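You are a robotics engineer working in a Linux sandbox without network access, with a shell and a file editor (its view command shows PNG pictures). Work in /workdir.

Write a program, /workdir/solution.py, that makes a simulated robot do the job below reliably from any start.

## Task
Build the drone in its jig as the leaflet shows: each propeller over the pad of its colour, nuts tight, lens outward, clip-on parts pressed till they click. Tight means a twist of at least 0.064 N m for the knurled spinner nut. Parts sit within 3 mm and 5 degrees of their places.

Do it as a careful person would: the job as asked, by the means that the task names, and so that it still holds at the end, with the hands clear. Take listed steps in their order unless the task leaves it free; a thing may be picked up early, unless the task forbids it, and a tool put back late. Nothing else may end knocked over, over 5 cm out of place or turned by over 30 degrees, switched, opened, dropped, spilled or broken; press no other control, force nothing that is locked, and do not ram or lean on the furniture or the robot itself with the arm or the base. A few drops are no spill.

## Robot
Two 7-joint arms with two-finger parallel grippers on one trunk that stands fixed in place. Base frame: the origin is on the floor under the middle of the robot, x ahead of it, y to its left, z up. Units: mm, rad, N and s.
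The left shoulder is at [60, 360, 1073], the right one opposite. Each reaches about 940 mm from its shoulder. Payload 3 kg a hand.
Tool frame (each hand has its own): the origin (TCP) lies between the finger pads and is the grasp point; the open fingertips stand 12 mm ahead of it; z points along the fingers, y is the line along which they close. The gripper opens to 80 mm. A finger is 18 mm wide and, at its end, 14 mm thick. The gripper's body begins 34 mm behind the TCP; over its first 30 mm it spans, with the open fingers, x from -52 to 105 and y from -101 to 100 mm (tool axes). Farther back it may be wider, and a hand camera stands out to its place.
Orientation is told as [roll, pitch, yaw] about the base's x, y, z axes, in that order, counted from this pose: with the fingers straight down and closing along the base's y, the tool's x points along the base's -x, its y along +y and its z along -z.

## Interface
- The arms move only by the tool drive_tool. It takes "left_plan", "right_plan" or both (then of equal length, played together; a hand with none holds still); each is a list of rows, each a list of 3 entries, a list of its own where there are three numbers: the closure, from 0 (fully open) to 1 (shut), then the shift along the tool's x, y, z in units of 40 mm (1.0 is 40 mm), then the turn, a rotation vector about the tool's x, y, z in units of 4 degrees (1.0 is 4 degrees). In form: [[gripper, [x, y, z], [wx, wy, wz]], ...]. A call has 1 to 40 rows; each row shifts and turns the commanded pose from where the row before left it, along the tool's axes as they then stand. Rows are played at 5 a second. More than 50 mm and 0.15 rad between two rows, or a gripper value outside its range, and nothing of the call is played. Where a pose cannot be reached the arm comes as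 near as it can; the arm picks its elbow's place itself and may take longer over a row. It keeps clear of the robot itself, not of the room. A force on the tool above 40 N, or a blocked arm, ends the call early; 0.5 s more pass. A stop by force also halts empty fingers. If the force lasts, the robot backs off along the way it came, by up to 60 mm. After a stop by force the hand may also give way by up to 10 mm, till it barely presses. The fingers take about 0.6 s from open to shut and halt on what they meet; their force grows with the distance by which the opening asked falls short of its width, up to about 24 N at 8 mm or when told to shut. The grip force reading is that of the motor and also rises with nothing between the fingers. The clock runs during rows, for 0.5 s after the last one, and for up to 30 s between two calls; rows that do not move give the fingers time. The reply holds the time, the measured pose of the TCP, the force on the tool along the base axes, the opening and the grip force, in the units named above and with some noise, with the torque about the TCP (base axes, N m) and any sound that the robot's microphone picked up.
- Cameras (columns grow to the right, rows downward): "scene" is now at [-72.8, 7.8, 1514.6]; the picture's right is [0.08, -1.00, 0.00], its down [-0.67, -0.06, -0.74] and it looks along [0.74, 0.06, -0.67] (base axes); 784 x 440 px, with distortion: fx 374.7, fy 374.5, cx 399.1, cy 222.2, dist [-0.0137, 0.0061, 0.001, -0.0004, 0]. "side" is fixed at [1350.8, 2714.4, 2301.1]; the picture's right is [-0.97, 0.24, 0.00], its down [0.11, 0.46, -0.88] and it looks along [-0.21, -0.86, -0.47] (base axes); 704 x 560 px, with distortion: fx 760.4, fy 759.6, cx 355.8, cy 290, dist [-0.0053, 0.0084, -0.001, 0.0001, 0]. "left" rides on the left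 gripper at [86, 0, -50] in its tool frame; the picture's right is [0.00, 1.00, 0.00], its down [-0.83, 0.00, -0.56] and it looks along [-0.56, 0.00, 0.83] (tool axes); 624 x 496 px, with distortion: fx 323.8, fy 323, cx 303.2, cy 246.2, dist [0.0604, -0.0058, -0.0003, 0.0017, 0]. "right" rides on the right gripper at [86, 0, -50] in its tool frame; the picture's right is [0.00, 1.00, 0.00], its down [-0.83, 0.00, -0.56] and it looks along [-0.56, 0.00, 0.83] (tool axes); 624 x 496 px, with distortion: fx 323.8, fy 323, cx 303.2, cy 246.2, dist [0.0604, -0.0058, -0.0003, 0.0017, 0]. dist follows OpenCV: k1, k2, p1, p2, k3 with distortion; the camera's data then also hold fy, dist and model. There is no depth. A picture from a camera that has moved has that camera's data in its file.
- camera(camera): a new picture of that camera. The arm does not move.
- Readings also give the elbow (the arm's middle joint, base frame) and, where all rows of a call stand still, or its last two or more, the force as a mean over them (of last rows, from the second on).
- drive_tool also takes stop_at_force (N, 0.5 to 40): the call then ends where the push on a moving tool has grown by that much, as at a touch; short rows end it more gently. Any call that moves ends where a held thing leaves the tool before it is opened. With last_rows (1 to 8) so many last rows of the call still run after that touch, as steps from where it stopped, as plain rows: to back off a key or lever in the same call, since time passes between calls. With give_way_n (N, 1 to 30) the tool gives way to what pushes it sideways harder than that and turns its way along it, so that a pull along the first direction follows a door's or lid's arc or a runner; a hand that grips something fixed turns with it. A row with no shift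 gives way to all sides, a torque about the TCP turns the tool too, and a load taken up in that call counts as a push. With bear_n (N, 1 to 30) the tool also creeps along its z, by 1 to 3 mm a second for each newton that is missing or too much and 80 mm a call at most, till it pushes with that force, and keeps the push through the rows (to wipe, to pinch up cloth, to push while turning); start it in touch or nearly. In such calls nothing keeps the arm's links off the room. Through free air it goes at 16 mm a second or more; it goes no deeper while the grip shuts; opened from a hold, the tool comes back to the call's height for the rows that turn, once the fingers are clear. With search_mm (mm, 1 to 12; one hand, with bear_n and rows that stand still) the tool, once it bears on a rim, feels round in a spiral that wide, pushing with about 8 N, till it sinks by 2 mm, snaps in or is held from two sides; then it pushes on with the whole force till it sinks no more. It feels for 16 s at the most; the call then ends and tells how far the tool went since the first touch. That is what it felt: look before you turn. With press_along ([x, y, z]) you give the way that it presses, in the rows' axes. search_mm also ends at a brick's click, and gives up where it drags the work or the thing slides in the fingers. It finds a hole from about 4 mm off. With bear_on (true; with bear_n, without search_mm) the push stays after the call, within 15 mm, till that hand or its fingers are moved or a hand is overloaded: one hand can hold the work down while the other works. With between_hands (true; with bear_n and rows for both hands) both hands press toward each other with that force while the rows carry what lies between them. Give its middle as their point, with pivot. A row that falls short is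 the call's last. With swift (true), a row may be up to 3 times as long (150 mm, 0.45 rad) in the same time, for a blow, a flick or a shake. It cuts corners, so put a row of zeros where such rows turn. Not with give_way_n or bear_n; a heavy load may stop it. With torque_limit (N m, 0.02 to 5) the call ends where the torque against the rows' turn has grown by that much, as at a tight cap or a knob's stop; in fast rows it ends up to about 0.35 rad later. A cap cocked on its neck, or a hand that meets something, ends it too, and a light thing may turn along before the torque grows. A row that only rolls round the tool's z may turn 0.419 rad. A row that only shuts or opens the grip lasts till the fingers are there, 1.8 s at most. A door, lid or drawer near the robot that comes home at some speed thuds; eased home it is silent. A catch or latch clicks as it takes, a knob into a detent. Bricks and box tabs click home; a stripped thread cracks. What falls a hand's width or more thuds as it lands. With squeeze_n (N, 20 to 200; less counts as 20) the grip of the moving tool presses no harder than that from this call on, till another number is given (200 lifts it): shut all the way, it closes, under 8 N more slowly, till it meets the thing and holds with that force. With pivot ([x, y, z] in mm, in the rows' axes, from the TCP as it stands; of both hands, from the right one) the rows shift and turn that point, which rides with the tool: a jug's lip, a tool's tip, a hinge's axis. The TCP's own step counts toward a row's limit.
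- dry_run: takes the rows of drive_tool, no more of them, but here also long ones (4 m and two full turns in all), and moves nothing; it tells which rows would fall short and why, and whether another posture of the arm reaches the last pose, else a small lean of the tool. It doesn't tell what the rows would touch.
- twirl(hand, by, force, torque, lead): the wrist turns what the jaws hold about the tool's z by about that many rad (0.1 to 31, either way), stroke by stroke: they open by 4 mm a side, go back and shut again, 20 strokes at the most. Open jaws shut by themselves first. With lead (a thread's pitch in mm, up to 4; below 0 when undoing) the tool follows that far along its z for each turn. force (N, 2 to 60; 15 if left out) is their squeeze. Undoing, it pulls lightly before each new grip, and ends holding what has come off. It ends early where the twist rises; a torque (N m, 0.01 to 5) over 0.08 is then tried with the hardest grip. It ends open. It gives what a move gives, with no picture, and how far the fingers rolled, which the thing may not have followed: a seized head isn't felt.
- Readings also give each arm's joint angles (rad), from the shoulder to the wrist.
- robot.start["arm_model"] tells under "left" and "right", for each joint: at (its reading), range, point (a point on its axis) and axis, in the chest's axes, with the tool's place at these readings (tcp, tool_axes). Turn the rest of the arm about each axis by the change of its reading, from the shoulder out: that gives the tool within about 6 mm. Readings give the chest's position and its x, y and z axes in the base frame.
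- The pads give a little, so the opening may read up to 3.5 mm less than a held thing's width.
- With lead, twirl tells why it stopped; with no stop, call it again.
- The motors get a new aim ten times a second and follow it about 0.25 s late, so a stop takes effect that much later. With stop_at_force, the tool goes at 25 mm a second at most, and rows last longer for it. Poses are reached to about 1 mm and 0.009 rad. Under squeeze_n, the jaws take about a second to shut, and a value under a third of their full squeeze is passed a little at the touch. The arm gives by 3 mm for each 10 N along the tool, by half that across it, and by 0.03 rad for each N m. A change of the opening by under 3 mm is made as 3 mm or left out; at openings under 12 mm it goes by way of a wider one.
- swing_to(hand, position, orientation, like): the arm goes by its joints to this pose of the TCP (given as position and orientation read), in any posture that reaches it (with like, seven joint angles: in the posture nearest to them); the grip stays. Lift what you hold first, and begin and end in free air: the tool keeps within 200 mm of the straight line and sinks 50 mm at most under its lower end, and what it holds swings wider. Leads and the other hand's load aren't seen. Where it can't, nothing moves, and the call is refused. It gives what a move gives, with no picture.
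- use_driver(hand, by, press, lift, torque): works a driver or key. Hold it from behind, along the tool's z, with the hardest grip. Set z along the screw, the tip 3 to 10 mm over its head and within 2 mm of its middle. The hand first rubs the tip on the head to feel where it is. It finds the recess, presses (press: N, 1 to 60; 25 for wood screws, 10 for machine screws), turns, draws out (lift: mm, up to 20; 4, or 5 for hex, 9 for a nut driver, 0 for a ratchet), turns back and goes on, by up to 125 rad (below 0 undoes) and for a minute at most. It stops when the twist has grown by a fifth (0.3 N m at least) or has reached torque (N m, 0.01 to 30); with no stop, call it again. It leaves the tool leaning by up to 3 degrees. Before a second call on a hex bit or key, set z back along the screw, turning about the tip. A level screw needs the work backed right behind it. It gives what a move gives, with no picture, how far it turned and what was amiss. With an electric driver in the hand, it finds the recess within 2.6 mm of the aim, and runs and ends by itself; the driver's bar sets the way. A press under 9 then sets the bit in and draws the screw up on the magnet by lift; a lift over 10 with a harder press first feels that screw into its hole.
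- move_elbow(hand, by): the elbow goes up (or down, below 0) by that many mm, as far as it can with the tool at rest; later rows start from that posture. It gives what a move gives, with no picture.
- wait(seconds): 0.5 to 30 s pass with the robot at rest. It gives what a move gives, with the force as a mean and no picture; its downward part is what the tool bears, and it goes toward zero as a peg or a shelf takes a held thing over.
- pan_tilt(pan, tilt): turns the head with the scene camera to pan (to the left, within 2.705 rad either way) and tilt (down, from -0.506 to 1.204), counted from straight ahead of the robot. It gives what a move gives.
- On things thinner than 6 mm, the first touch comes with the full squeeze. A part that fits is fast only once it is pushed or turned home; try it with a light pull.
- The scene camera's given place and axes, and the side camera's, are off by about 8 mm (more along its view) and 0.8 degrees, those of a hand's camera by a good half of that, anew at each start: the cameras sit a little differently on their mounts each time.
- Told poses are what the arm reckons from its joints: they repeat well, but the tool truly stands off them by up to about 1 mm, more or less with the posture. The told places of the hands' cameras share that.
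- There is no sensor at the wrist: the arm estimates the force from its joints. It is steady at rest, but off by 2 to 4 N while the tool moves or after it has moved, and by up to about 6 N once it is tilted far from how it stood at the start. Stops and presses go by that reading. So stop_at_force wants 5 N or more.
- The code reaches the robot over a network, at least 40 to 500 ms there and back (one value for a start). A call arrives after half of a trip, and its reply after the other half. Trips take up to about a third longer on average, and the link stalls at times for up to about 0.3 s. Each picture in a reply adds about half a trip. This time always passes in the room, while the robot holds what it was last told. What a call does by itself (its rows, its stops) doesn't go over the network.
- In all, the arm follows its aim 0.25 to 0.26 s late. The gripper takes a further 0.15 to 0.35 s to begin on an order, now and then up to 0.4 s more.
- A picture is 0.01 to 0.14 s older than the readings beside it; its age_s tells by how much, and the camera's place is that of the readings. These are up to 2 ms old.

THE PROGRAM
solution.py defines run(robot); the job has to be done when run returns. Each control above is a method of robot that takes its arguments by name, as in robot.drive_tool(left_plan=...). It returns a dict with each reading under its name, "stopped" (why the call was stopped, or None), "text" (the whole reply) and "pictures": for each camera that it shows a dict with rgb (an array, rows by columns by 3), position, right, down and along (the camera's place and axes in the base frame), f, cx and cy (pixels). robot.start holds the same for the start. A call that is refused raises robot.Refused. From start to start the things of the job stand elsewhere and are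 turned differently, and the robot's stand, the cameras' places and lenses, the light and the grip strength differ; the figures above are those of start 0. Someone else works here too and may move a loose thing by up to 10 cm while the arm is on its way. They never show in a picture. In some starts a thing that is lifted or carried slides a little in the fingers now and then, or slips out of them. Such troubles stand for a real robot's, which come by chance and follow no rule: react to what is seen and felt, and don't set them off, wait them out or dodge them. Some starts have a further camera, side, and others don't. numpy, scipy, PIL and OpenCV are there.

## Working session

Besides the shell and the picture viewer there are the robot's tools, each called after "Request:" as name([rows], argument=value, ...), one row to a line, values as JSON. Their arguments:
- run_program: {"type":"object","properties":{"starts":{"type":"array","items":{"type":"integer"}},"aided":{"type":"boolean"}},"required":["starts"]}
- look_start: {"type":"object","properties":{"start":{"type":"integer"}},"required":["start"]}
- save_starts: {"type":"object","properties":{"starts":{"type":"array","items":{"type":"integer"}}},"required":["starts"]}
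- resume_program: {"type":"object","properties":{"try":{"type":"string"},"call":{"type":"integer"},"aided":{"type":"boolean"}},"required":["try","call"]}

Start 0 reads:
clock: 0.0
left_position: [664.1, 176.9, 1088.7]
left_orientation: [-0.002, 0.0, 0.0]
left_ft_force: [0.0, 0.0, 0.0]
left_ft_torque: [0.0, 0.0, 0.0]
left_grip_width: 80.0
left_grasp_force: 0.0
left_joint angles: [0.225, 0.241, 0.075, 1.707, -0.017, 1.194, 0.305]
left_elbow: [210.0, 319.0, 1360.0]
right_position: [509.3, -258.2, 1044.3]
right_orientation: [0.0, 0.0, 0.0]
right_ft_force: [0.0, 0.0, 0.0]
right_ft_torque: [0.0, 0.0, 0.0]
right_grip_width: 80.0
right_grasp_force: 0.2
right_joint angles: [0.098, -0.229, 0.122, 2.396, 0.033, 0.972, 0.199]
right_elbow: [67.1, -349.0, 1399.0]
chest position: [-0.1, 0.0, 1073.2]
chest axes: [[1.0, -0.0004, 0.0], [0.0004, 1.0, 0.0], [0.0, 0.0, 1.0]]
head pan, tilt: [0.086, 0.731]
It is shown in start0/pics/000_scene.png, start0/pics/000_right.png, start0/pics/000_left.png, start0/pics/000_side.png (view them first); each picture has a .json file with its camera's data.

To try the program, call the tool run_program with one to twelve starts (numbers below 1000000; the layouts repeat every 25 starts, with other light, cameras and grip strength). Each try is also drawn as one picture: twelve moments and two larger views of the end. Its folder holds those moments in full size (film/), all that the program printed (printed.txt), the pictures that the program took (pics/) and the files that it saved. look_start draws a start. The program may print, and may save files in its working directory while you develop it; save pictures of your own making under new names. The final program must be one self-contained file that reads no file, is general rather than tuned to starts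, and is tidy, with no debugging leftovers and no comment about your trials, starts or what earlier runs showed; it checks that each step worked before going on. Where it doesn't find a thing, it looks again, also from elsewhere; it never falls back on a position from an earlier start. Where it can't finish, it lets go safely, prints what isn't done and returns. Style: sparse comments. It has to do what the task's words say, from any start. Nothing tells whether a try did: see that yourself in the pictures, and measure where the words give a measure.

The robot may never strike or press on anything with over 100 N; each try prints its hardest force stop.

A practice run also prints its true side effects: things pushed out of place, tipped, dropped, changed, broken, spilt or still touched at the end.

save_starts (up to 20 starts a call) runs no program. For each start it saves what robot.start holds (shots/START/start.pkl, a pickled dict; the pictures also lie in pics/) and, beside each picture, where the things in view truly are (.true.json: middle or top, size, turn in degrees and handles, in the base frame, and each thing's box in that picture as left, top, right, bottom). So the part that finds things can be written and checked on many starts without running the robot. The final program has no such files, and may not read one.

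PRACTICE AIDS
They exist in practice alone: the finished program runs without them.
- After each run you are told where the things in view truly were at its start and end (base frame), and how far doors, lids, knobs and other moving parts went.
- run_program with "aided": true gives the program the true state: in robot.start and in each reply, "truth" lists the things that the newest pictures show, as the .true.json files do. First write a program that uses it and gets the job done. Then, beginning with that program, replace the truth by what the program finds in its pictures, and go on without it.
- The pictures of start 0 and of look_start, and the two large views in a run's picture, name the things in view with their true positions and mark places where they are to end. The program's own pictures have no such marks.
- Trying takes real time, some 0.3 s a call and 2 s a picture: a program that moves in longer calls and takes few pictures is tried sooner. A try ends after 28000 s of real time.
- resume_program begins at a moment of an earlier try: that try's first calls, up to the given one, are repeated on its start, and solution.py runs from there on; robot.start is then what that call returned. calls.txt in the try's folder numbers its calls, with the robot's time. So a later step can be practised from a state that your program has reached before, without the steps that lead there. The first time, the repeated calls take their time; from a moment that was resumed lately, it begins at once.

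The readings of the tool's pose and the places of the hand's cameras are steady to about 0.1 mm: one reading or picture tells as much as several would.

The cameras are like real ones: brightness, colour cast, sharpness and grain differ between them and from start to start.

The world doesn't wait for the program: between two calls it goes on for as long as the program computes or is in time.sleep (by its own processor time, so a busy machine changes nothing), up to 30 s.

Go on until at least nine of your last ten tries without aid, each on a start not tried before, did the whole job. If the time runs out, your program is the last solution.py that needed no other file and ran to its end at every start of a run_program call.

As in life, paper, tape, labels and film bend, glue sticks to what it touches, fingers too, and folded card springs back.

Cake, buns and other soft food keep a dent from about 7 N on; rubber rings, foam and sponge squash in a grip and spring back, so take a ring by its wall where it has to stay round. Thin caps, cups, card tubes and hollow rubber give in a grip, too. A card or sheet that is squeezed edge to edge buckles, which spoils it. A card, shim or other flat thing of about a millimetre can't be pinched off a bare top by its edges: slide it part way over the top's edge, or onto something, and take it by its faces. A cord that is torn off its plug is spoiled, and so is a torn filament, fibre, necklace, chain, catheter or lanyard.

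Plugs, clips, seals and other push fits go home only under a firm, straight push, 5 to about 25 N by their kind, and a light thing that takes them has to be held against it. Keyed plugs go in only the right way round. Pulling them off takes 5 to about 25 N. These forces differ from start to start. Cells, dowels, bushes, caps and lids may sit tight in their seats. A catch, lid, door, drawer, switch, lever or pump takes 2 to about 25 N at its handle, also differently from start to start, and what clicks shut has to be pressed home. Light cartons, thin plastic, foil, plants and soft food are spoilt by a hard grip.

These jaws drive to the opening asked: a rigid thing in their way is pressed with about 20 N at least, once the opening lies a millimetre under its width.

```bash
cd /workdir; ls -laR . | head -50; cat start0/pics/*.json; nproc; free -g; python3 -c "import cv2, scipy, numpy, sys; print(cv2.__version__, scipy.__version__, numpy.__version__, sys.version)"
```

```text
.:
total 16
drwxr-xr-x  4 agent agent 4096 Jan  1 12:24 .
drwxr-xr-x 22 root  root  4096 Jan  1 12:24 ..
drwxr-xr-x  2 agent agent 4096 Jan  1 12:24 pics
drwxr-xr-x  3 agent agent 4096 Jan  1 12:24 start0

./pics:
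total 8
drwxr-xr-x 2 agent agent 4096 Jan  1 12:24 .
drwxr-xr-x 4 agent agent 4096 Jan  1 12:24 ..

./start0:
total 12
drwxr-xr-x 3 agent agent 4096 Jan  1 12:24 .
drwxr-xr-x 4 agent agent 4096 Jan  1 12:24 ..
drwxr-xr-x 2 agent agent 4096 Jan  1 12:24 pics

./start0/pics:
total 1928
drwxr-xr-x 2 agent agent   4096 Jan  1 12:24 .
drwxr-xr-x 3 agent agent   4096 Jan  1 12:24 ..
-rw-r--r-- 1 agent agent    274 Jan  1  1970 000_left.json
-rw-r--r-- 1 agent agent 414628 Jan  1  1970 000_left.png
-rw-r--r-- 1 agent agent    274 Jan  1  1970 000_right.json
-rw-r--r-- 1 agent agent 407547 Jan  1  1970 000_right.png
-rw-r--r-- 1 agent agent    270 Jan  1  1970 000_scene.json
-rw-r--r-- 1 agent agent 455843 Jan  1  1970 000_scene.png
-rw-r--r-- 1 agent agent    276 Jan  1  1970 000_side.json
-rw-r--r-- 1 agent agent 663504 Jan  1  1970 000_side.png
{"position": [577.6, 176.2, 1140.0], "right": [0.0014, 1.0, -0.0012], "down": [0.8274, -0.0005, 0.5617], "along": [0.5617, -0.0018, -0.8274], "f": 323.8, "cx": 303.2, "cy": 246.2, "fy": 323.0, "dist": [0.0604, -0.0058, -0.0003, 0.0017, 0], "model": "radial", "age_s": 0.027}{"position": [422.7, -257.0, 1094.2], "right": [0.0019, 1.0, 0.0001], "down": [0.8274, -0.0016, 0.5617], "along": [0.5617, -0.0011, -0.8274], "f": 323.8, "cx": 303.2, "cy": 246.2, "fy": 323.0, "dist": [0.0604, -0.0058, -0.0003, 0.0017, 0], "model": "radial", "age_s": 0.015}{"position": [-72.8, 7.8, 1514.6], "right": [0.0846, -0.9964, 0.0], "down": [-0.6651, -0.0564, -0.7446], "along": [0.742, 0.063, -0.6675], "f": 374.7, "cx": 399.1, "cy": 222.2, "fy": 374.5, "dist": [-0.0137, 0.0061, 0.001, -0.0004, 0], "model": "radial", "age_s": 0.026}{"position": [1350.8, 2714.4, 2301.1], "right": [-0.9716, 0.2366, 0.0], "down": [0.1121, 0.4602, -0.8807], "along": [-0.2084, -0.8557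, -0.4737], "f": 760.4, "cx": 355.8, "cy": 290.0, "fy": 759.6, "dist": [-0.0053, 0.0084, -0.001, 0.0001, 0], "model": "radial", "age_s": 0.099}2
               total        used        free      shared  buff/cache   available
Mem:               3           0           3           0           0           3
Swap:              0           0           0
4.12.0 1.16.1 2.3.5 3.13.15 (main, Aug  5 2026, 12:25:43) [GCC 15.3.0]
```

View /workdir/start0/pics/000_scene.png

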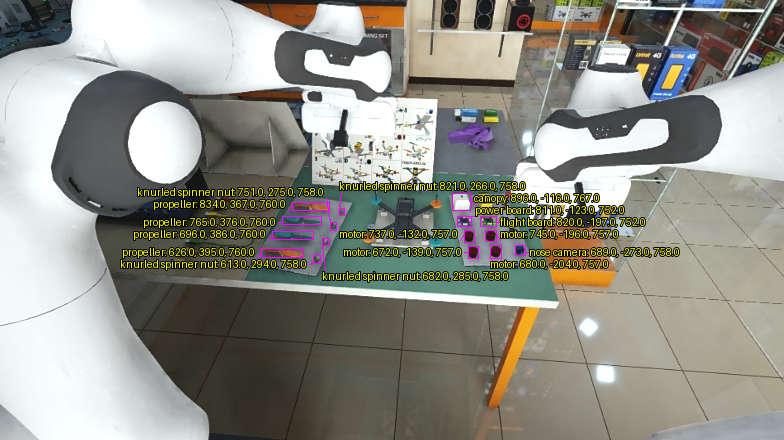

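View /workdir/start0/pics/000_right.png

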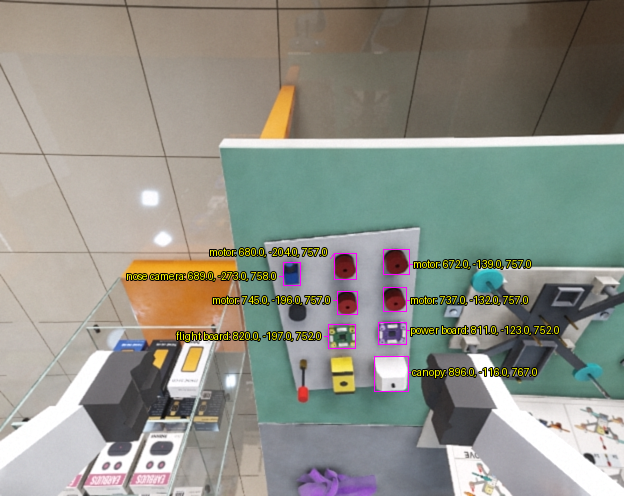

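View /workdir/start0/pics/000_left.png

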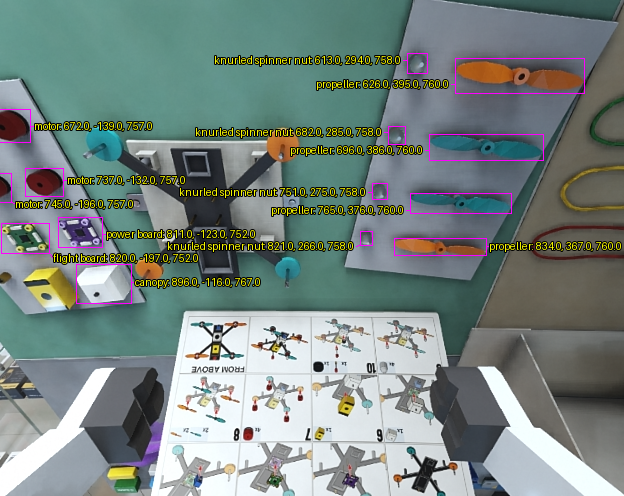

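View /workdir/start0/pics/000_side.png

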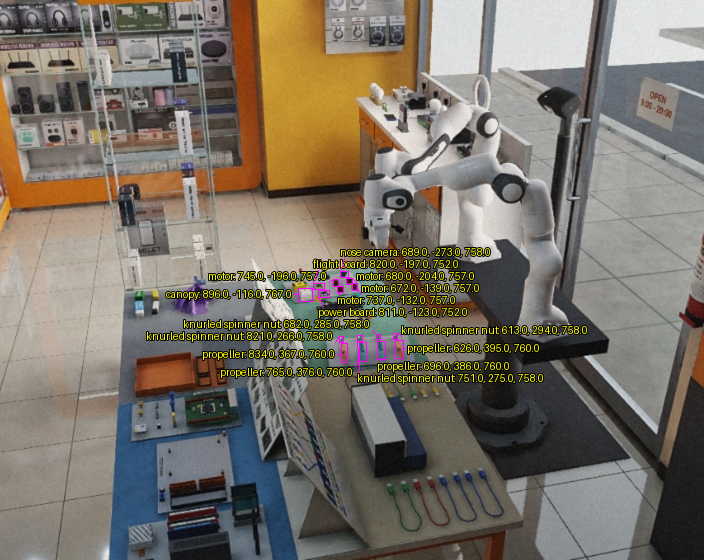

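Request:
save_starts(starts=[0,1,2,3,4,5,6,7,8,9,10,11])

```text
shots/0: start.pkl, pics/000_scene.true.json, pics/000_right.true.json, pics/000_left.true.json, pics/000_side.true.json
shots/1: start.pkl, pics/000_scene.true.json, pics/000_right.true.json, pics/000_left.true.json, pics/000_side.true.json
shots/2: start.pkl, pics/000_scene.true.json, pics/000_right.true.json, pics/000_left.true.json, pics/000_side.true.json
shots/3: start.pkl, pics/000_scene.true.json, pics/000_right.true.json, pics/000_left.true.json, pics/000_side.true.json
shots/4: start.pkl, pics/000_scene.true.json, pics/000_right.true.json, pics/000_left.true.json, pics/000_side.true.json
shots/5: start.pkl, pics/000_scene.true.json, pics/000_right.true.json, pics/000_left.true.json, pics/000_side.true.json
shots/6: start.pkl, pics/000_scene.true.json, pics/000_right.true.json, pics/000_left.true.json, pics/000_side.true.json
shots/7: start.pkl, pics/000_scene.true.json, pics/000_right.true.json, pics/000_left.true.json, pics/000_side.true.json
shots/8: start.pkl, pics/000_scene.true.json, pics/000_right.true.json, pics/000_left.true.json, pics/000_side.true.json
shots/9: start.pkl, pics/000_scene.true.json, pics/000_right.true.json, pics/000_left.true.json, pics/000_side.true.json
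shots/10: start.pkl, pics/000_scene.true.json, pics/000_right.true.json, pics/000_left.true.json, pics/000_side.true.json
shots/11: start.pkl, pics/000_scene.true.json, pics/000_right.true.json, pics/000_left.true.json, pics/000_side.true.json
```

```bash
cd /workdir; ls shots/0 shots/0/pics; cat shots/0/pics/000_left.true.json; echo; python3 -c "
import pickle
s=pickle.load(open('shots/0/start.pkl','rb'))
for k,v in s.items():
    if k=='pictures':
        for c,p in v.items(): print(c,{a:(b if a!='rgb' else b.shape) for a,b in p.items()})
    else: print(k,':',v)
"
```

```text
shots/0:
pics
start.pkl

shots/0/pics:
000_left.json
000_left.png
000_left.true.json
000_right.json
000_right.png
000_right.true.json
000_scene.json
000_scene.png
000_scene.true.json
000_side.json
000_side.png
000_side.true.json
{"time_s": 0.0, "things": [{"name": "motor", "centre": [672.0, -139.0, 757.0], "size": [28.0, 28.0, 19.0], "yaw": -83.0, "tilt": 0, "foot_top_z": [748.0, 767.0], "box": [-15, 109, 30, 142]}, {"name": "propeller", "centre": [626.0, 395.0, 760.0], "size": [127.0, 17.0, 9.0], "yaw": -98.0, "tilt": 0, "foot_top_z": [756.0, 765.0], "box": [455, 58, 584, 93]}, {"name": "motor", "centre": [680.0, -204.0, 757.0], "size": [28.0, 28.0, 19.0], "yaw": -83.0, "tilt": 0, "foot_top_z": [748.0, 767.0]}, {"name": "propeller", "centre": [696.0, 386.0, 760.0], "size": [127.0, 17.0, 9.0], "yaw": -98.0, "tilt": 0, "foot_top_z": [756.0, 765.0], "box": [429, 134, 543, 160]}, {"name": "motor", "centre": [737.0, -132.0, 757.0], "size": [28.0, 28.0, 19.0], "yaw": -83.0, "tilt": 0, "foot_top_z": [748.0, 767.0], "box": [25, 168, 63, 196]}, {"name": "propeller", "centre": [765.0, 376.0, 760.0], "size": [127.0, 17.0, 9.0], "yaw": -98.0, "tilt": 0, "foot_top_z": [756.0, 765.0], "box": [410, 193, 511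, 213]}, {"name": "motor", "centre": [745.0, -196.0, 757.0], "size": [28.0, 28.0, 19.0], "yaw": -83.0, "tilt": 0, "foot_top_z": [748.0, 767.0], "box": [-17, 173, 11, 202]}, {"name": "propeller", "centre": [834.0, 367.0, 760.0], "size": [127.0, 17.0, 9.0], "yaw": -98.0, "tilt": 0, "foot_top_z": [756.0, 765.0], "box": [394, 238, 486, 255]}, {"name": "power board", "centre": [811.0, -123.0, 752.0], "size": [39.0, 39.0, 8.0], "yaw": -83.0, "tilt": 0, "foot_top_z": [748.0, 756.0], "box": [58, 217, 102, 247]}, {"name": "flight board", "centre": [820.0, -197.0, 752.0], "size": [39.0, 39.0, 8.0], "yaw": -83.0, "tilt": 0, "foot_top_z": [748.0, 756.0], "box": [1, 223, 49, 253]}, {"name": "knurled spinner nut", "centre": [613.0, 294.0, 758.0], "size": [16.0, 16.0, 21.0], "yaw": -98.0, "tilt": 0, "foot_top_z": [748.0, 769.0], "box": [407, 53, 427, 73]}, {"name": "knurled spinner nut", "centre": [682.0, 285.0, 758.0], "size": [16.0, 16.0, 21.0], "yaw": -98.0, "tilt": 0, "foot_top_z": [748.0, 769.0], "box": [388, 126, 405, 144]}, {"name": "knurled spinner nut", "centre": [751.0, 275.0, 758.0], "size": [16.0, 16.0, 21.0], "yaw": -98.0, "tilt": 0, "foot_top_z": [748.0, 769.0], "box": [372, 183, 387, 199]}, {"name": "knurled spinner nut", "centre": [821.0, 266.0, 758.0], "size": [16.0, 16.0, 21.0], "yaw": -98.0, "tilt": 0, "foot_top_z": [748.0, 769.0], "box": [360, 231, 372, 245]}, {"name": "nose camera", "centre": [689.0, -273.0, 758.0], "size": [19.0, 29.0, 21.0], "yaw": -83.0, "tilt": 0, "foot_top_z": [748.0, 769.0]}, {"name": "canopy", "centre": [896.0, -116.0, 767.0], "size": [47.0, 47.0, 39.0], "yaw": -83.0, "tilt": 0, "foot_top_z": [748.0, 787.0], "box": [76, 264, 131, 303]}]}
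stopped : None
text : clock: 0.0
left_position: [664.1, 176.9, 1088.7]
left_orientation: [-0.002, 0.0, 0.0]
left_ft_force: [0.0, 0.0, 0.0]
left_ft_torque: [0.0, 0.0, 0.0]
left_grip_width: 80.0
left_grasp_force: 0.0
left_joint angles: [0.225, 0.241, 0.075, 1.707, -0.017, 1.194, 0.305]
left_elbow: [210.0, 319.0, 1360.0]
right_position: [509.3, -258.2, 1044.3]
right_orientation: [0.0, 0.0, 0.0]
right_ft_force: [0.0, 0.0, 0.0]
right_ft_torque: [0.0, 0.0, 0.0]
right_grip_width: 80.0
right_grasp_force: 0.2
right_joint angles: [0.098, -0.229, 0.122, 2.396, 0.033, 0.972, 0.199]
right_elbow: [67.1, -349.0, 1399.0]
chest position: [-0.1, 0.0, 1073.2]
chest axes: [[1.0, -0.0004, 0.0], [0.0004, 1.0, 0.0], [0.0, 0.0, 1.0]]
head pan, tilt: [0.086, 0.731]
clock : 0.0
left_position : [664.1, 176.9, 1088.7]
left_orientation : [-0.002, 0.0, 0.0]
left_ft_force : [0.0, 0.0, 0.0]
left_ft_torque : [0.0, 0.0, 0.0]
left_grip_width : 80.0
left_grasp_force : 0.0
left_joint angles : [0.225, 0.241, 0.075, 1.707, -0.017, 1.194, 0.305]
left_elbow : [210.0, 319.0, 1360.0]
right_position : [509.3, -258.2, 1044.3]
right_orientation : [0.0, 0.0, 0.0]
right_ft_force : [0.0, 0.0, 0.0]
right_ft_torque : [0.0, 0.0, 0.0]
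right_grip_width : 80.0
right_grasp_force : 0.2
right_joint angles : [0.098, -0.229, 0.122, 2.396, 0.033, 0.972, 0.199]
right_elbow : [67.1, -349.0, 1399.0]
chest position : [-0.1, 0.0, 1073.2]
chest axes : [[1.0, -0.0004, 0.0], [0.0004, 1.0, 0.0], [0.0, 0.0, 1.0]]
head pan, tilt : [0.086, 0.731]
scene {'position': array([ -72.8,    7.8, 1514.6]), 'right': array([ 0.0846, -0.9964,  0.    ]), 'down': array([-0.6651, -0.0564, -0.7446]), 'along': array([ 0.742 ,  0.063 , -0.6675]), 'f': 374.7, 'cx': 399.1, 'cy': 222.2, 'fy': 374.5, 'dist': array([-0.0137,  0.0061,  0.001 , -0.0004,  0.    ]), 'model': 'radial', 'age_s': 0.026, 'rgb': (440, 784, 3)}
right {'position': array([ 422.7, -257. , 1094.2]), 'right': array([1.9e-03, 1.0e+00, 1.0e-04]), 'down': array([ 0.8274, -0.0016,  0.5617]), 'along': array([ 0.5617, -0.0011, -0.8274]), 'f': 323.8, 'cx': 303.2, 'cy': 246.2, 'fy': 323.0, 'dist': array([ 0.0604, -0.0058, -0.0003,  0.0017,  0.    ]), 'model': 'radial', 'age_s': 0.015, 'rgb': (496, 624, 3)}
left {'position': array([ 577.6,  176.2, 1140. ]), 'right': array([ 0.0014,  1.    , -0.0012]), 'down': array([ 8.274e-01, -5.000e-04,  5.617e-01]), 'along': array([ 0.5617, -0.0018, -0.8274]), 'f': 323.8, 'cx': 303.2, 'cy': 246.2, 'fy': 323.0, 'dist': array([ 0.0604, -0.0058, -0.0003,  0.0017,  0.    ]), 'model': 'radial', 'age_s': 0.027, 'rgb': (496, 624, 3)}
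side {'position': array([1350.8, 2714.4, 2301.1]), 'right': array([-0.9716,  0.2366,  0.    ]), 'down': array([ 0.1121,  0.4602, -0.8807]), 'along': array([-0.2084, -0.8557, -0.4737]), 'f': 760.4, 'cx': 355.8, 'cy': 290.0, 'fy': 759.6, 'dist': array([-0.0053,  0.0084, -0.001 ,  0.0001,  0.    ]), 'model': 'radial', 'age_s': 0.099, 'rgb': (560, 704, 3)}
arm_model : {'left': {'at': [0.22585, 0.24138, 0.07522, 1.70693, -0.01798, 1.19311, 0.30578], 'range': [[-2.86234, 2.86234], [-1.72788, 1.72788], [-2.86234, 2.86234], [0.10472, 3.03687], [-2.86234, 2.86234], [-0.57596, 3.12414], [-3.64774, 2.07694]], 'point': [[60.0, 360.0, 0.0], [60.0, 360.0, 0.0], [133.6, 343.1, 306.8], [210.1, 319.2, 287.2], [580.0, 204.0, 222.6], [580.0, 204.0, 222.6], [664.0, 177.3, 115.7]], 'axis': [[0.0, 0.0, -1.0], [0.224, 0.9746, 0.0], [-0.233, 0.0535, -0.971], [0.2944, 0.9555, -0.0179], [-0.8867, 0.2801, 0.3679], [0.3007, 0.9537, -0.0013], [-0.0004, 0.0015, 1.0]], 'slides': [False, False, False, False, False, False, False], 'tcp': [664.0, 177.2, 15.7], 'tool_axes': [[-1.0, -0.0003, -0.0004], [-0.0003, 1.0, -0.0015], [0.0004, -0.0015, -1.0]]}, 'right': {'at': [0.09774, -0.22881, 0.122, 2.39634, 0.03281, 0.97285, 0.19844], 'range': [[-2.86234, 2.86234], [-1.72788, 1.72788], [-2.86234, 2.86234], [0.10472, 3.03687], [-2.86234, 2.86234], [-0.57596, 3.12414], [-3.64774, 2.07694]], 'point': [[60.0, -360.0, 0.0], [60.0, -360.0, 0.0], [-11.3, -367.0, 307.8], [67.1, -349.2, 326.3], [423.2, -275.0, 178.3], [423.2, -275.0, 178.3], [509.5, -257.8, 71.3]], 'axis': [[0.0, 0.0, 1.0], [-0.0976, 0.9952, 0.0], [-0.2257, -0.0221, 0.9739], [-0.2148, 0.9763, -0.0276], [0.8103, 0.1624, -0.563], [-0.1968, 0.9804, -0.0005], [-0.0001, -0.0005, -1.0]], 'slides': [False, False, False, False, False, False, False], 'tcp': [509.5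, -257.8, -28.7], 'tool_axes': [[-1.0, 0.0002, 0.0001], [0.0002, 1.0, -0.0005], [-0.0001, -0.0005, -1.0]]}}
```

Request:
save_starts(starts=[12,13,14,15,16,17,18,19,20,21,22,23,24])

```text
shots/12: start.pkl, pics/000_scene.true.json, pics/000_right.true.json, pics/000_left.true.json, pics/000_side.true.json
shots/13: start.pkl, pics/000_scene.true.json, pics/000_right.true.json, pics/000_left.true.json, pics/000_side.true.json
shots/14: start.pkl, pics/000_scene.true.json, pics/000_right.true.json, pics/000_left.true.json, pics/000_side.true.json
shots/15: start.pkl, pics/000_scene.true.json, pics/000_right.true.json, pics/000_left.true.json, pics/000_side.true.json
shots/16: start.pkl, pics/000_scene.true.json, pics/000_right.true.json, pics/000_left.true.json, pics/000_side.true.json
shots/17: start.pkl, pics/000_scene.true.json, pics/000_right.true.json, pics/000_left.true.json, pics/000_side.true.json
shots/18: start.pkl, pics/000_scene.true.json, pics/000_right.true.json, pics/000_left.true.json, pics/000_side.true.json
shots/19: start.pkl, pics/000_scene.true.json, pics/000_right.true.json, pics/000_left.true.json, pics/000_side.true.json
shots/20: start.pkl, pics/000_scene.true.json, pics/000_right.true.json, pics/000_left.true.json, pics/000_side.true.json
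shots/21: start.pkl, pics/000_scene.true.json, pics/000_right.true.json, pics/000_left.true.json, pics/000_side.true.json
shots/22: start.pkl, pics/000_scene.true.json, pics/000_right.true.json, pics/000_left.true.json, pics/000_side.true.json
shots/23: start.pkl, pics/000_scene.true.json, pics/000_right.true.json, pics/000_left.true.json, pics/000_side.true.json
shots/24: start.pkl, pics/000_scene.true.json, pics/000_right.true.json, pics/000_left.true.json
```

```bash
cd /workdir; python3 -c "
import pickle,json,glob
for i in range(25):
    s=pickle.load(open(f'shots/{i}/start.pkl','rb'))
    th={}
    for f in glob.glob(f'shots/{i}/pics/*.true.json'):
        for t in json.load(open(f))['things']:
            th[(t['name'],tuple(t['centre']))]=t
    print(i, s['left_position'], s['right_position'], s['head pan, tilt'], s['chest position'], list(s['pictures']))
    names={}
    for (n,c),t in th.items():
        names.setdefault(n,[]).append((c,t['size'],t['yaw'],t['foot_top_z']))
    for n,v in names.items(): print('    ',n,len(v),v[0])
" | head -230
```

```text
0 [664.1, 176.9, 1088.7] [509.3, -258.2, 1044.3] [0.086, 0.731] [-0.1, 0.0, 1073.2] ['scene', 'right', 'left', 'side']
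     motor 4 ((672.0, -139.0, 757.0), [28.0, 28.0, 19.0], -83.0, [748.0, 767.0])
     propeller 4 ((626.0, 395.0, 760.0), [127.0, 17.0, 9.0], -98.0, [756.0, 765.0])
     power board 1 ((811.0, -123.0, 752.0), [39.0, 39.0, 8.0], -83.0, [748.0, 756.0])
     flight board 1 ((820.0, -197.0, 752.0), [39.0, 39.0, 8.0], -83.0, [748.0, 756.0])
     knurled spinner nut 4 ((613.0, 294.0, 758.0), [16.0, 16.0, 21.0], -98.0, [748.0, 769.0])
     nose camera 1 ((689.0, -273.0, 758.0), [19.0, 29.0, 21.0], -83.0, [748.0, 769.0])
     canopy 1 ((896.0, -116.0, 767.0), [47.0, 47.0, 39.0], -83.0, [748.0, 787.0])
1 [537.2, 204.1, 1016.6] [546.3, -272.5, 1076.5] [0.087, 0.733] [0.0, 0.2, 1073.0] ['scene', 'right', 'left', 'side']
     motor 4 ((687.0, -115.0, 757.0), [28.0, 28.0, 19.0], -92.0, [748.0, 767.0])
     propeller 4 ((601.0, 400.0, 760.0), [127.0, 17.0, 9.0], -88.0, [756.0, 765.0])
     power board 1 ((827.0, -119.0, 752.0), [39.0, 39.0, 8.0], -92.0, [748.0, 756.0])
     flight board 1 ((825.0, -194.0, 752.0), [39.0, 39.0, 8.0], -92.0, [748.0, 756.0])
     knurled spinner nut 4 ((605.0, 298.0, 758.0), [16.0, 16.0, 21.0], -88.0, [748.0, 769.0])
     nose camera 1 ((684.0, -250.0, 758.0), [19.0, 29.0, 21.0], -92.0, [748.0, 769.0])
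     canopy 1 ((912.0, -124.0, 767.0), [47.0, 47.0, 39.0], -92.0, [748.0, 787.0])
2 [619.8, 273.0, 1065.5] [542.4, -269.5, 1077.0] [0.009, 0.745] [0.1, -0.0, 1073.1] ['scene', 'right', 'left', 'side']
     motor 4 ((634.0, -124.0, 757.0), [28.0, 28.0, 19.0], -91.0, [748.0, 767.0])
     propeller 4 ((660.0, 403.0, 760.0), [127.0, 17.0, 9.0], -92.0, [756.0, 765.0])
     power board 1 ((774.0, -126.0, 752.0), [39.0, 39.0, 8.0], -91.0, [748.0, 756.0])
     flight board 1 ((772.0, -201.0, 752.0), [39.0, 39.0, 8.0], -91.0, [748.0, 756.0])
     knurled spinner nut 4 ((656.0, 301.0, 758.0), [16.0, 16.0, 21.0], -92.0, [748.0, 769.0])
     nose camera 1 ((632.0, -259.0, 758.0), [19.0, 29.0, 21.0], -91.0, [748.0, 769.0])
     canopy 1 ((859.0, -130.0, 767.0), [47.0, 47.0, 39.0], -91.0, [748.0, 787.0])
3 [628.8, 262.9, 1098.9] [487.9, -255.5, 1092.2] [0.061, 0.724] [-0.1, -0.1, 1072.9] ['scene', 'right', 'left', 'side']
     motor 4 ((657.0, -111.0, 757.0), [28.0, 28.0, 19.0], -94.0, [748.0, 767.0])
     propeller 4 ((639.0, 359.0, 760.0), [127.0, 17.0, 9.0], -81.0, [756.0, 765.0])
     power board 1 ((796.0, -121.0, 752.0), [39.0, 39.0, 8.0], -94.0, [748.0, 756.0])
     flight board 1 ((791.0, -196.0, 752.0), [39.0, 39.0, 8.0], -94.0, [748.0, 756.0])
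     knurled spinner nut 4 ((655.0, 258.0, 758.0), [16.0, 16.0, 21.0], -81.0, [748.0, 769.0])
     nose camera 1 ((647.0, -245.0, 758.0), [19.0, 29.0, 21.0], -94.0, [748.0, 769.0])
     canopy 1 ((881.0, -130.0, 767.0), [47.0, 47.0, 39.0], -94.0, [748.0, 787.0])
4 [647.3, 168.0, 1056.1] [480.5, -267.0, 1058.1] [0.072, 0.775] [-0.0, 0.1, 1073.0] ['scene', 'right', 'left', 'side']
     motor 4 ((598.0, -158.0, 757.0), [28.0, 28.0, 19.0], -90.0, [748.0, 767.0])
     propeller 4 ((610.0, 333.0, 760.0), [127.0, 17.0, 9.0], -87.0, [756.0, 765.0])
     power board 1 ((738.0, -158.0, 752.0), [39.0, 39.0, 8.0], -90.0, [748.0, 756.0])
     flight board 1 ((738.0, -233.0, 752.0), [39.0, 39.0, 8.0], -90.0, [748.0, 756.0])
     knurled spinner nut 4 ((615.0, 231.0, 758.0), [16.0, 16.0, 21.0], -87.0, [748.0, 769.0])
     nose camera 1 ((598.0, -293.0, 758.0), [19.0, 29.0, 21.0], -90.0, [748.0, 769.0])
     canopy 1 ((823.0, -161.0, 767.0), [47.0, 47.0, 39.0], -90.0, [748.0, 787.0])
5 [501.4, 134.2, 1026.7] [573.4, -255.5, 1055.8] [0.192, 0.812] [0.2, 0.0, 1072.9] ['scene', 'right', 'left', 'side']
     motor 4 ((651.0, -131.0, 757.0), [28.0, 28.0, 19.0], -96.0, [748.0, 767.0])
     propeller 4 ((637.0, 399.0, 760.0), [127.0, 17.0, 9.0], -102.0, [756.0, 765.0])
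     power board 1 ((790.0, -147.0, 752.0), [39.0, 39.0, 8.0], -96.0, [748.0, 756.0])
     flight board 1 ((782.0, -221.0, 752.0), [39.0, 39.0, 8.0], -96.0, [748.0, 756.0])
     knurled spinner nut 4 ((615.0, 300.0, 758.0), [16.0, 16.0, 21.0], -102.0, [748.0, 769.0])
     nose camera 1 ((636.0, -266.0, 758.0), [19.0, 29.0, 21.0], -96.0, [748.0, 769.0])
     canopy 1 ((874.0, -159.0, 767.0), [47.0, 47.0, 39.0], -96.0, [748.0, 787.0])
6 [596.3, 271.7, 1058.9] [570.5, -247.7, 1053.7] [0.145, 0.771] [0.1, -0.2, 1072.9] ['scene', 'right', 'left', 'side']
     motor 4 ((593.0, -99.0, 757.0), [28.0, 28.0, 19.0], -91.0, [748.0, 767.0])
     propeller 4 ((684.0, 405.0, 760.0), [127.0, 17.0, 9.0], -93.0, [756.0, 765.0])
     power board 1 ((733.0, -100.0, 752.0), [39.0, 39.0, 8.0], -91.0, [748.0, 756.0])
     flight board 1 ((732.0, -175.0, 752.0), [39.0, 39.0, 8.0], -91.0, [748.0, 756.0])
     knurled spinner nut 4 ((679.0, 303.0, 758.0), [16.0, 16.0, 21.0], -93.0, [748.0, 769.0])
     nose camera 1 ((591.0, -234.0, 758.0), [19.0, 29.0, 21.0], -91.0, [748.0, 769.0])
     canopy 1 ((818.0, -104.0, 767.0), [47.0, 47.0, 39.0], -91.0, [748.0, 787.0])
7 [565.8, 138.0, 1043.6] [542.2, -265.0, 1037.0] [0.04, 0.733] [0.0, 0.3, 1072.9] ['scene', 'right', 'left', 'side']
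     motor 4 ((610.0, -148.0, 757.0), [28.0, 28.0, 19.0], -88.0, [748.0, 767.0])
     propeller 4 ((643.0, 334.0, 760.0), [127.0, 17.0, 9.0], -87.0, [756.0, 765.0])
     power board 1 ((750.0, -142.0, 752.0), [39.0, 39.0, 8.0], -88.0, [748.0, 756.0])
     flight board 1 ((753.0, -217.0, 752.0), [39.0, 39.0, 8.0], -88.0, [748.0, 756.0])
     knurled spinner nut 4 ((647.0, 232.0, 758.0), [16.0, 16.0, 21.0], -87.0, [748.0, 769.0])
     nose camera 1 ((616.0, -283.0, 758.0), [19.0, 29.0, 21.0], -88.0, [748.0, 769.0])
     canopy 1 ((835.0, -141.0, 767.0), [47.0, 47.0, 39.0], -88.0, [748.0, 787.0])
8 [654.2, 193.8, 1013.1] [512.5, -235.0, 1062.8] [0.063, 0.735] [0.0, -0.0, 1073.0] ['scene', 'right', 'left', 'side']
     motor 4 ((634.0, -143.0, 757.0), [28.0, 28.0, 19.0], -87.0, [748.0, 767.0])
     propeller 4 ((678.0, 381.0, 760.0), [127.0, 17.0, 9.0], -96.0, [756.0, 765.0])
     power board 1 ((774.0, -135.0, 752.0), [39.0, 39.0, 8.0], -87.0, [748.0, 756.0])
     flight board 1 ((778.0, -210.0, 752.0), [39.0, 39.0, 8.0], -87.0, [748.0, 756.0])
     knurled spinner nut 4 ((667.0, 280.0, 758.0), [16.0, 16.0, 21.0], -96.0, [748.0, 769.0])
     nose camera 1 ((642.0, -278.0, 758.0), [19.0, 29.0, 21.0], -87.0, [748.0, 769.0])
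     canopy 1 ((859.0, -134.0, 767.0), [47.0, 47.0, 39.0], -87.0, [748.0, 787.0])
9 [577.9, 160.9, 1095.7] [555.5, -320.0, 1097.1] [0.131, 0.773] [0.1, -0.1, 1073.0] ['scene', 'right', 'left', 'side']
     motor 4 ((679.0, -130.0, 757.0), [28.0, 28.0, 19.0], -97.0, [748.0, 767.0])
     propeller 4 ((618.0, 332.0, 760.0), [127.0, 17.0, 9.0], -84.0, [756.0, 765.0])
     power board 1 ((818.0, -148.0, 752.0), [39.0, 39.0, 8.0], -97.0, [748.0, 756.0])
     flight board 1 ((808.0, -222.0, 752.0), [39.0, 39.0, 8.0], -97.0, [748.0, 756.0])
     knurled spinner nut 4 ((628.0, 230.0, 758.0), [16.0, 16.0, 21.0], -84.0, [748.0, 769.0])
     nose camera 1 ((662.0, -264.0, 758.0), [19.0, 29.0, 21.0], -97.0, [748.0, 769.0])
     canopy 1 ((902.0, -162.0, 767.0), [47.0, 47.0, 39.0], -97.0, [748.0, 787.0])
10 [663.4, 150.2, 1096.7] [513.7, -238.2, 1083.2] [0.134, 0.784] [-0.0, -0.0, 1073.1] ['scene', 'right', 'left', 'side']
     motor 4 ((655.0, -139.0, 757.0), [28.0, 28.0, 19.0], -93.0, [748.0, 767.0])
     propeller 4 ((678.0, 342.0, 760.0), [127.0, 17.0, 9.0], -94.0, [756.0, 765.0])
     power board 1 ((795.0, -146.0, 752.0), [39.0, 39.0, 8.0], -93.0, [748.0, 756.0])
     flight board 1 ((791.0, -221.0, 752.0), [39.0, 39.0, 8.0], -93.0, [748.0, 756.0])
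     knurled spinner nut 4 ((671.0, 240.0, 758.0), [16.0, 16.0, 21.0], -94.0, [748.0, 769.0])
     nose camera 1 ((649.0, -274.0, 758.0), [19.0, 29.0, 21.0], -93.0, [748.0, 769.0])
     canopy 1 ((879.0, -153.0, 767.0), [47.0, 47.0, 39.0], -93.0, [748.0, 787.0])
11 [627.2, 163.2, 1021.4] [452.4, -271.3, 1029.5] [0.047, 0.747] [-0.0, 0.1, 1073.0] ['scene', 'right', 'left', 'side']
     motor 4 ((693.0, -151.0, 757.0), [28.0, 28.0, 19.0], -88.0, [748.0, 767.0])
     propeller 4 ((616.0, 393.0, 760.0), [127.0, 17.0, 9.0], -87.0, [756.0, 765.0])
     power board 1 ((833.0, -146.0, 752.0), [39.0, 39.0, 8.0], -88.0, [748.0, 756.0])
     flight board 1 ((836.0, -221.0, 752.0), [39.0, 39.0, 8.0], -88.0, [748.0, 756.0])
     knurled spinner nut 4 ((621.0, 291.0, 758.0), [16.0, 16.0, 21.0], -87.0, [748.0, 769.0])
     nose camera 1 ((698.0, -286.0, 758.0), [19.0, 29.0, 21.0], -88.0, [748.0, 769.0])
     canopy 1 ((918.0, -146.0, 767.0), [47.0, 47.0, 39.0], -88.0, [748.0, 787.0])
12 [503.2, 228.8, 1050.1] [506.8, -224.2, 1080.8] [0.021, 0.747] [-0.0, 0.0, 1073.1] ['scene', 'right', 'left', 'side']
     motor 4 ((631.0, -147.0, 757.0), [28.0, 28.0, 19.0], -87.0, [748.0, 767.0])
     propeller 4 ((673.0, 355.0, 760.0), [127.0, 17.0, 9.0], -87.0, [756.0, 765.0])
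     power board 1 ((770.0, -139.0, 752.0), [39.0, 39.0, 8.0], -87.0, [748.0, 756.0])
     flight board 1 ((775.0, -214.0, 752.0), [39.0, 39.0, 8.0], -87.0, [748.0, 756.0])
     knurled spinner nut 4 ((679.0, 253.0, 758.0), [16.0, 16.0, 21.0], -87.0, [748.0, 769.0])
     nose camera 1 ((638.0, -282.0, 758.0), [19.0, 29.0, 21.0], -87.0, [748.0, 769.0])
     canopy 1 ((855.0, -137.0, 767.0), [47.0, 47.0, 39.0], -87.0, [748.0, 787.0])
13 [467.8, 222.3, 1113.1] [607.4, -226.0, 1032.3] [0.002, 0.784] [0.1, 0.0, 1073.0] ['scene', 'right', 'left', 'side']
     motor 4 ((589.0, -106.0, 757.0), [28.0, 28.0, 19.0], -89.0, [748.0, 767.0])
     propeller 4 ((656.0, 381.0, 760.0), [127.0, 17.0, 9.0], -106.0, [756.0, 765.0])
     power board 1 ((729.0, -105.0, 752.0), [39.0, 39.0, 8.0], -89.0, [748.0, 756.0])
     flight board 1 ((730.0, -180.0, 752.0), [39.0, 39.0, 8.0], -89.0, [748.0, 756.0])
     knurled spinner nut 4 ((628.0, 283.0, 758.0), [16.0, 16.0, 21.0], -106.0, [748.0, 769.0])
     nose camera 1 ((591.0, -241.0, 758.0), [19.0, 29.0, 21.0], -89.0, [748.0, 769.0])
     canopy 1 ((814.0, -107.0, 767.0), [47.0, 47.0, 39.0], -89.0, [748.0, 787.0])
14 [623.2, 228.5, 1117.6] [546.4, -321.5, 1042.7] [0.028, 0.74] [-0.1, 0.0, 1072.8] ['scene', 'right', 'left', 'side']
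     motor 4 ((658.0, -139.0, 757.0), [28.0, 28.0, 19.0], -92.0, [748.0, 767.0])
     propeller 4 ((676.0, 409.0, 760.0), [127.0, 17.0, 9.0], -102.0, [756.0, 765.0])
     power board 1 ((798.0, -145.0, 752.0), [39.0, 39.0, 8.0], -92.0, [748.0, 756.0])
     flight board 1 ((795.0, -219.0, 752.0), [39.0, 39.0, 8.0], -92.0, [748.0, 756.0])
     knurled spinner nut 4 ((655.0, 309.0, 758.0), [16.0, 16.0, 21.0], -102.0, [748.0, 769.0])
     nose camera 1 ((653.0, -274.0, 758.0), [19.0, 29.0, 21.0], -92.0, [748.0, 769.0])
     canopy 1 ((882.0, -151.0, 767.0), [47.0, 47.0, 39.0], -92.0, [748.0, 787.0])
15 [643.9, 218.5, 1025.6] [575.8, -352.9, 1103.5] [0.016, 0.754] [-0.1, -0.1, 1073.0] ['scene', 'right', 'left', 'side']
     motor 4 ((588.0, -148.0, 757.0), [28.0, 28.0, 19.0], -89.0, [748.0, 767.0])
     propeller 4 ((667.0, 371.0, 760.0), [127.0, 17.0, 9.0], -82.0, [756.0, 765.0])
     power board 1 ((728.0, -146.0, 752.0), [39.0, 39.0, 8.0], -89.0, [748.0, 756.0])
     flight board 1 ((729.0, -221.0, 752.0), [39.0, 39.0, 8.0], -89.0, [748.0, 756.0])
     knurled spinner nut 4 ((680.0, 270.0, 758.0), [16.0, 16.0, 21.0], -82.0, [748.0, 769.0])
     nose camera 1 ((590.0, -283.0, 758.0), [19.0, 29.0, 21.0], -89.0, [748.0, 769.0])
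     canopy 1 ((813.0, -148.0, 767.0), [47.0, 47.0, 39.0], -89.0, [748.0, 787.0])
16 [593.0, 260.9, 1118.5] [525.4, -194.4, 1055.5] [0.162, 0.775] [-0.1, 0.0, 1072.8] ['scene', 'right', 'left', 'side']
     motor 4 ((611.0, -119.0, 757.0), [28.0, 28.0, 19.0], -87.0, [748.0, 767.0])
     propeller 4 ((637.0, 379.0, 760.0), [127.0, 17.0, 9.0], -101.0, [756.0, 765.0])
     power board 1 ((751.0, -111.0, 752.0), [39.0, 39.0, 8.0], -87.0, [748.0, 756.0])
     flight board 1 ((756.0, -186.0, 752.0), [39.0, 39.0, 8.0], -87.0, [748.0, 756.0])
     knurled spinner nut 4 ((618.0, 279.0, 758.0), [16.0, 16.0, 21.0], -101.0, [748.0, 769.0])
     nose camera 1 ((620.0, -254.0, 758.0), [19.0, 29.0, 21.0], -87.0, [748.0, 769.0])
     canopy 1 ((836.0, -109.0, 767.0), [47.0, 47.0, 39.0], -87.0, [748.0, 787.0])
17 [533.6, 241.3, 1084.7] [571.1, -322.4, 1099.0] [0.089, 0.744] [0.1, 0.0, 1073.2] ['scene', 'right', 'left', 'side']
     motor 4 ((651.0, -148.0, 757.0), [28.0, 28.0, 19.0], -85.0, [748.0, 767.0])
     propeller 4 ((626.0, 381.0, 760.0), [127.0, 17.0, 9.0], -84.0, [756.0, 765.0])
     power board 1 ((791.0, -136.0, 752.0), [39.0, 39.0, 8.0], -85.0, [748.0, 756.0])
     flight board 1 ((797.0, -211.0, 752.0), [39.0, 39.0, 8.0], -85.0, [748.0, 756.0])
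     knurled spinner nut 4 ((638.0, 279.0, 758.0), [16.0, 16.0, 21.0], -84.0, [748.0, 769.0])
     nose camera 1 ((663.0, -283.0, 758.0), [19.0, 29.0, 21.0], -85.0, [748.0, 769.0])
     canopy 1 ((876.0, -131.0, 767.0), [47.0, 47.0, 39.0], -85.0, [748.0, 787.0])
18 [523.5, 217.4, 1059.3] [583.9, -315.5, 1092.9] [0.028, 0.735] [-0.1, -0.1, 1073.1] ['scene', 'right', 'left', 'side']
     motor 4 ((628.0, -136.0, 757.0), [28.0, 28.0, 19.0], -83.0, [748.0, 767.0])
     propeller 4 ((651.0, 381.0, 760.0), [127.0, 17.0, 9.0], -101.0, [756.0, 765.0])
     power board 1 ((767.0, -121.0, 752.0), [39.0, 39.0, 8.0], -83.0, [748.0, 756.0])
     flight board 1 ((776.0, -195.0, 752.0), [39.0, 39.0, 8.0], -83.0, [748.0, 756.0])
     knurled spinner nut 4 ((631.0, 281.0, 758.0), [16.0, 16.0, 21.0], -101.0, [748.0, 769.0])
     nose camera 1 ((644.0, -270.0, 758.0), [19.0, 29.0, 21.0], -83.0, [748.0, 769.0])
     canopy 1 ((852.0, -114.0, 767.0), [47.0, 47.0, 39.0], -83.0, [748.0, 787.0])
19 [640.3, 276.4, 1088.2] [486.3, -299.4, 1047.5] [0.138, 0.805] [-0.0, 0.1, 1072.8] ['scene', 'right', 'left', 'side']
     motor 4 ((604.0, -108.0, 757.0), [28.0, 28.0, 19.0], -92.0, [748.0, 767.0])
     propeller 4 ((676.0, 328.0, 760.0), [127.0, 17.0, 9.0], -86.0, [756.0, 765.0])
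     power board 1 ((744.0, -114.0, 752.0), [39.0, 39.0, 8.0], -92.0, [748.0, 756.0])
     flight board 1 ((741.0, -189.0, 752.0), [39.0, 39.0, 8.0], -92.0, [748.0, 756.0])
     knurled spinner nut 4 ((683.0, 226.0, 758.0), [16.0, 16.0, 21.0], -86.0, [748.0, 769.0])
     nose camera 1 ((599.0, -243.0, 758.0), [19.0, 29.0, 21.0], -92.0, [748.0, 769.0])
     canopy 1 ((829.0, -121.0, 767.0), [47.0, 47.0, 39.0], -92.0, [748.0, 787.0])
20 [544.3, 172.7, 1019.8] [485.6, -186.1, 1078.0] [0.026, 0.744] [-0.1, 0.1, 1073.0] ['scene', 'right', 'left', 'side']
     motor 4 ((655.0, -102.0, 757.0), [28.0, 28.0, 19.0], -100.0, [748.0, 767.0])
     propeller 4 ((655.0, 335.0, 760.0), [127.0, 17.0, 9.0], -86.0, [756.0, 765.0])
     power board 1 ((793.0, -126.0, 752.0), [39.0, 39.0, 8.0], -100.0, [748.0, 756.0])
     flight board 1 ((780.0, -200.0, 752.0), [39.0, 39.0, 8.0], -100.0, [748.0, 756.0])
     knurled spinner nut 4 ((661.0, 233.0, 758.0), [16.0, 16.0, 21.0], -86.0, [748.0, 769.0])
     nose camera 1 ((632.0, -235.0, 758.0), [19.0, 29.0, 21.0], -100.0, [748.0, 769.0])
     canopy 1 ((876.0, -143.0, 767.0), [47.0, 47.0, 39.0], -100.0, [748.0, 787.0])
21 [507.0, 175.6, 1079.8] [535.2, -249.6, 1048.7] [0.014, 0.752] [-0.1, -0.1, 1073.1] ['scene', 'right', 'left', 'side']
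     motor 4 ((619.0, -151.0, 757.0), [28.0, 28.0, 19.0], -82.0, [748.0, 767.0])
     propeller 4 ((635.0, 366.0, 760.0), [127.0, 17.0, 9.0], -94.0, [756.0, 765.0])
     power board 1 ((758.0, -132.0, 752.0), [39.0, 39.0, 8.0], -82.0, [748.0, 756.0])
     flight board 1 ((768.0, -206.0, 752.0), [39.0, 39.0, 8.0], -82.0, [748.0, 756.0])
     knurled spinner nut 4 ((628.0, 264.0, 758.0), [16.0, 16.0, 21.0], -94.0, [748.0, 769.0])
     nose camera 1 ((638.0, -285.0, 758.0), [19.0, 29.0, 21.0], -82.0, [748.0, 769.0])
     canopy 1 ((842.0, -123.0, 767.0), [47.0, 47.0, 39.0], -82.0, [748.0, 787.0])
22 [624.6, 246.7, 1113.2] [631.1, -290.4, 1065.7] [0.024, 0.763] [-0.1, 0.0, 1072.9] ['scene', 'right', 'left', 'side']
     motor 4 ((645.0, -159.0, 757.0), [28.0, 28.0, 19.0], -88.0, [748.0, 767.0])
     propeller 4 ((658.0, 400.0, 760.0), [127.0, 17.0, 9.0], -102.0, [756.0, 765.0])
     power board 1 ((785.0, -155.0, 752.0), [39.0, 39.0, 8.0], -88.0, [748.0, 756.0])
     flight board 1 ((787.0, -230.0, 752.0), [39.0, 39.0, 8.0], -88.0, [748.0, 756.0])
     knurled spinner nut 4 ((637.0, 300.0, 758.0), [16.0, 16.0, 21.0], -102.0, [748.0, 769.0])
     nose camera 1 ((649.0, -294.0, 758.0), [19.0, 29.0, 21.0], -88.0, [748.0, 769.0])
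     canopy 1 ((870.0, -156.0, 767.0), [47.0, 47.0, 39.0], -88.0, [748.0, 787.0])
23 [611.6, 241.2, 1104.8] [584.5, -239.3, 1023.2] [0.042, 0.745] [0.0, -0.0, 1073.0] ['scene', 'right', 'left', 'side']
     motor 4 ((654.0, -125.0, 757.0), [28.0, 28.0, 19.0], -87.0, [748.0, 767.0])
     propeller 4 ((611.0, 398.0, 760.0), [127.0, 17.0, 9.0], -86.0, [756.0, 765.0])
     power board 1 ((793.0, -117.0, 752.0), [39.0, 39.0, 8.0], -87.0, [748.0, 756.0])
     flight board 1 ((797.0, -192.0, 752.0), [39.0, 39.0, 8.0], -87.0, [748.0, 756.0])
     knurled spinner nut 4 ((618.0, 296.0, 758.0), [16.0, 16.0, 21.0], -86.0, [748.0, 769.0])
     nose camera 1 ((661.0, -260.0, 758.0), [19.0, 29.0, 21.0], -87.0, [748.0, 769.0])
     canopy 1 ((878.0, -116.0, 767.0), [47.0, 47.0, 39.0], -87.0, [748.0, 787.0])
24 [500.0, 216.2, 1056.7] [585.4, -332.1, 1033.0] [0.18, 0.815] [0.0, 0.0, 1073.2] ['scene', 'right', 'left']
     motor 4 ((609.0, -117.0, 757.0), [28.0, 28.0, 19.0], -88.0, [748.0, 767.0])
     propeller 4 ((646.0, 367.0, 760.0), [127.0, 17.0, 9.0], -99.0, [756.0, 765.0])
     power board 1 ((749.0, -112.0, 752.0), [39.0, 39.0, 8.0], -88.0, [748.0, 756.0])
     flight board 1 ((751.0, -187.0, 752.0), [39.0, 39.0, 8.0], -88.0, [748.0, 756.0])
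     knurled spinner nut 4 ((630.0, 267.0, 758.0), [16.0, 16.0, 21.0], -99.0, [748.0, 769.0])
     nose camera 1 ((613.0, -252.0, 758.0), [19.0, 29.0, 21.0], -88.0, [748.0, 769.0])
     canopy 1 ((834.0, -112.0, 767.0), [47.0, 47.0, 39.0], -88.0, [748.0, 787.0])
```

```bash
cd /workdir; mkdir -p v; python3 -c "
import cv2,numpy as np
for k in range(0,24,6):
    ims=[cv2.imread(f'shots/{i}/pics/000_scene.png') for i in range(k,k+6)]
    ims=[cv2.resize(x,(784,440)) for x in ims]
    cv2.imwrite(f'v/scene{k}.png',np.vstack([np.hstack(ims[j:j+2]) for j in (0,2,4)]))
"
```

```text
(no output)
```

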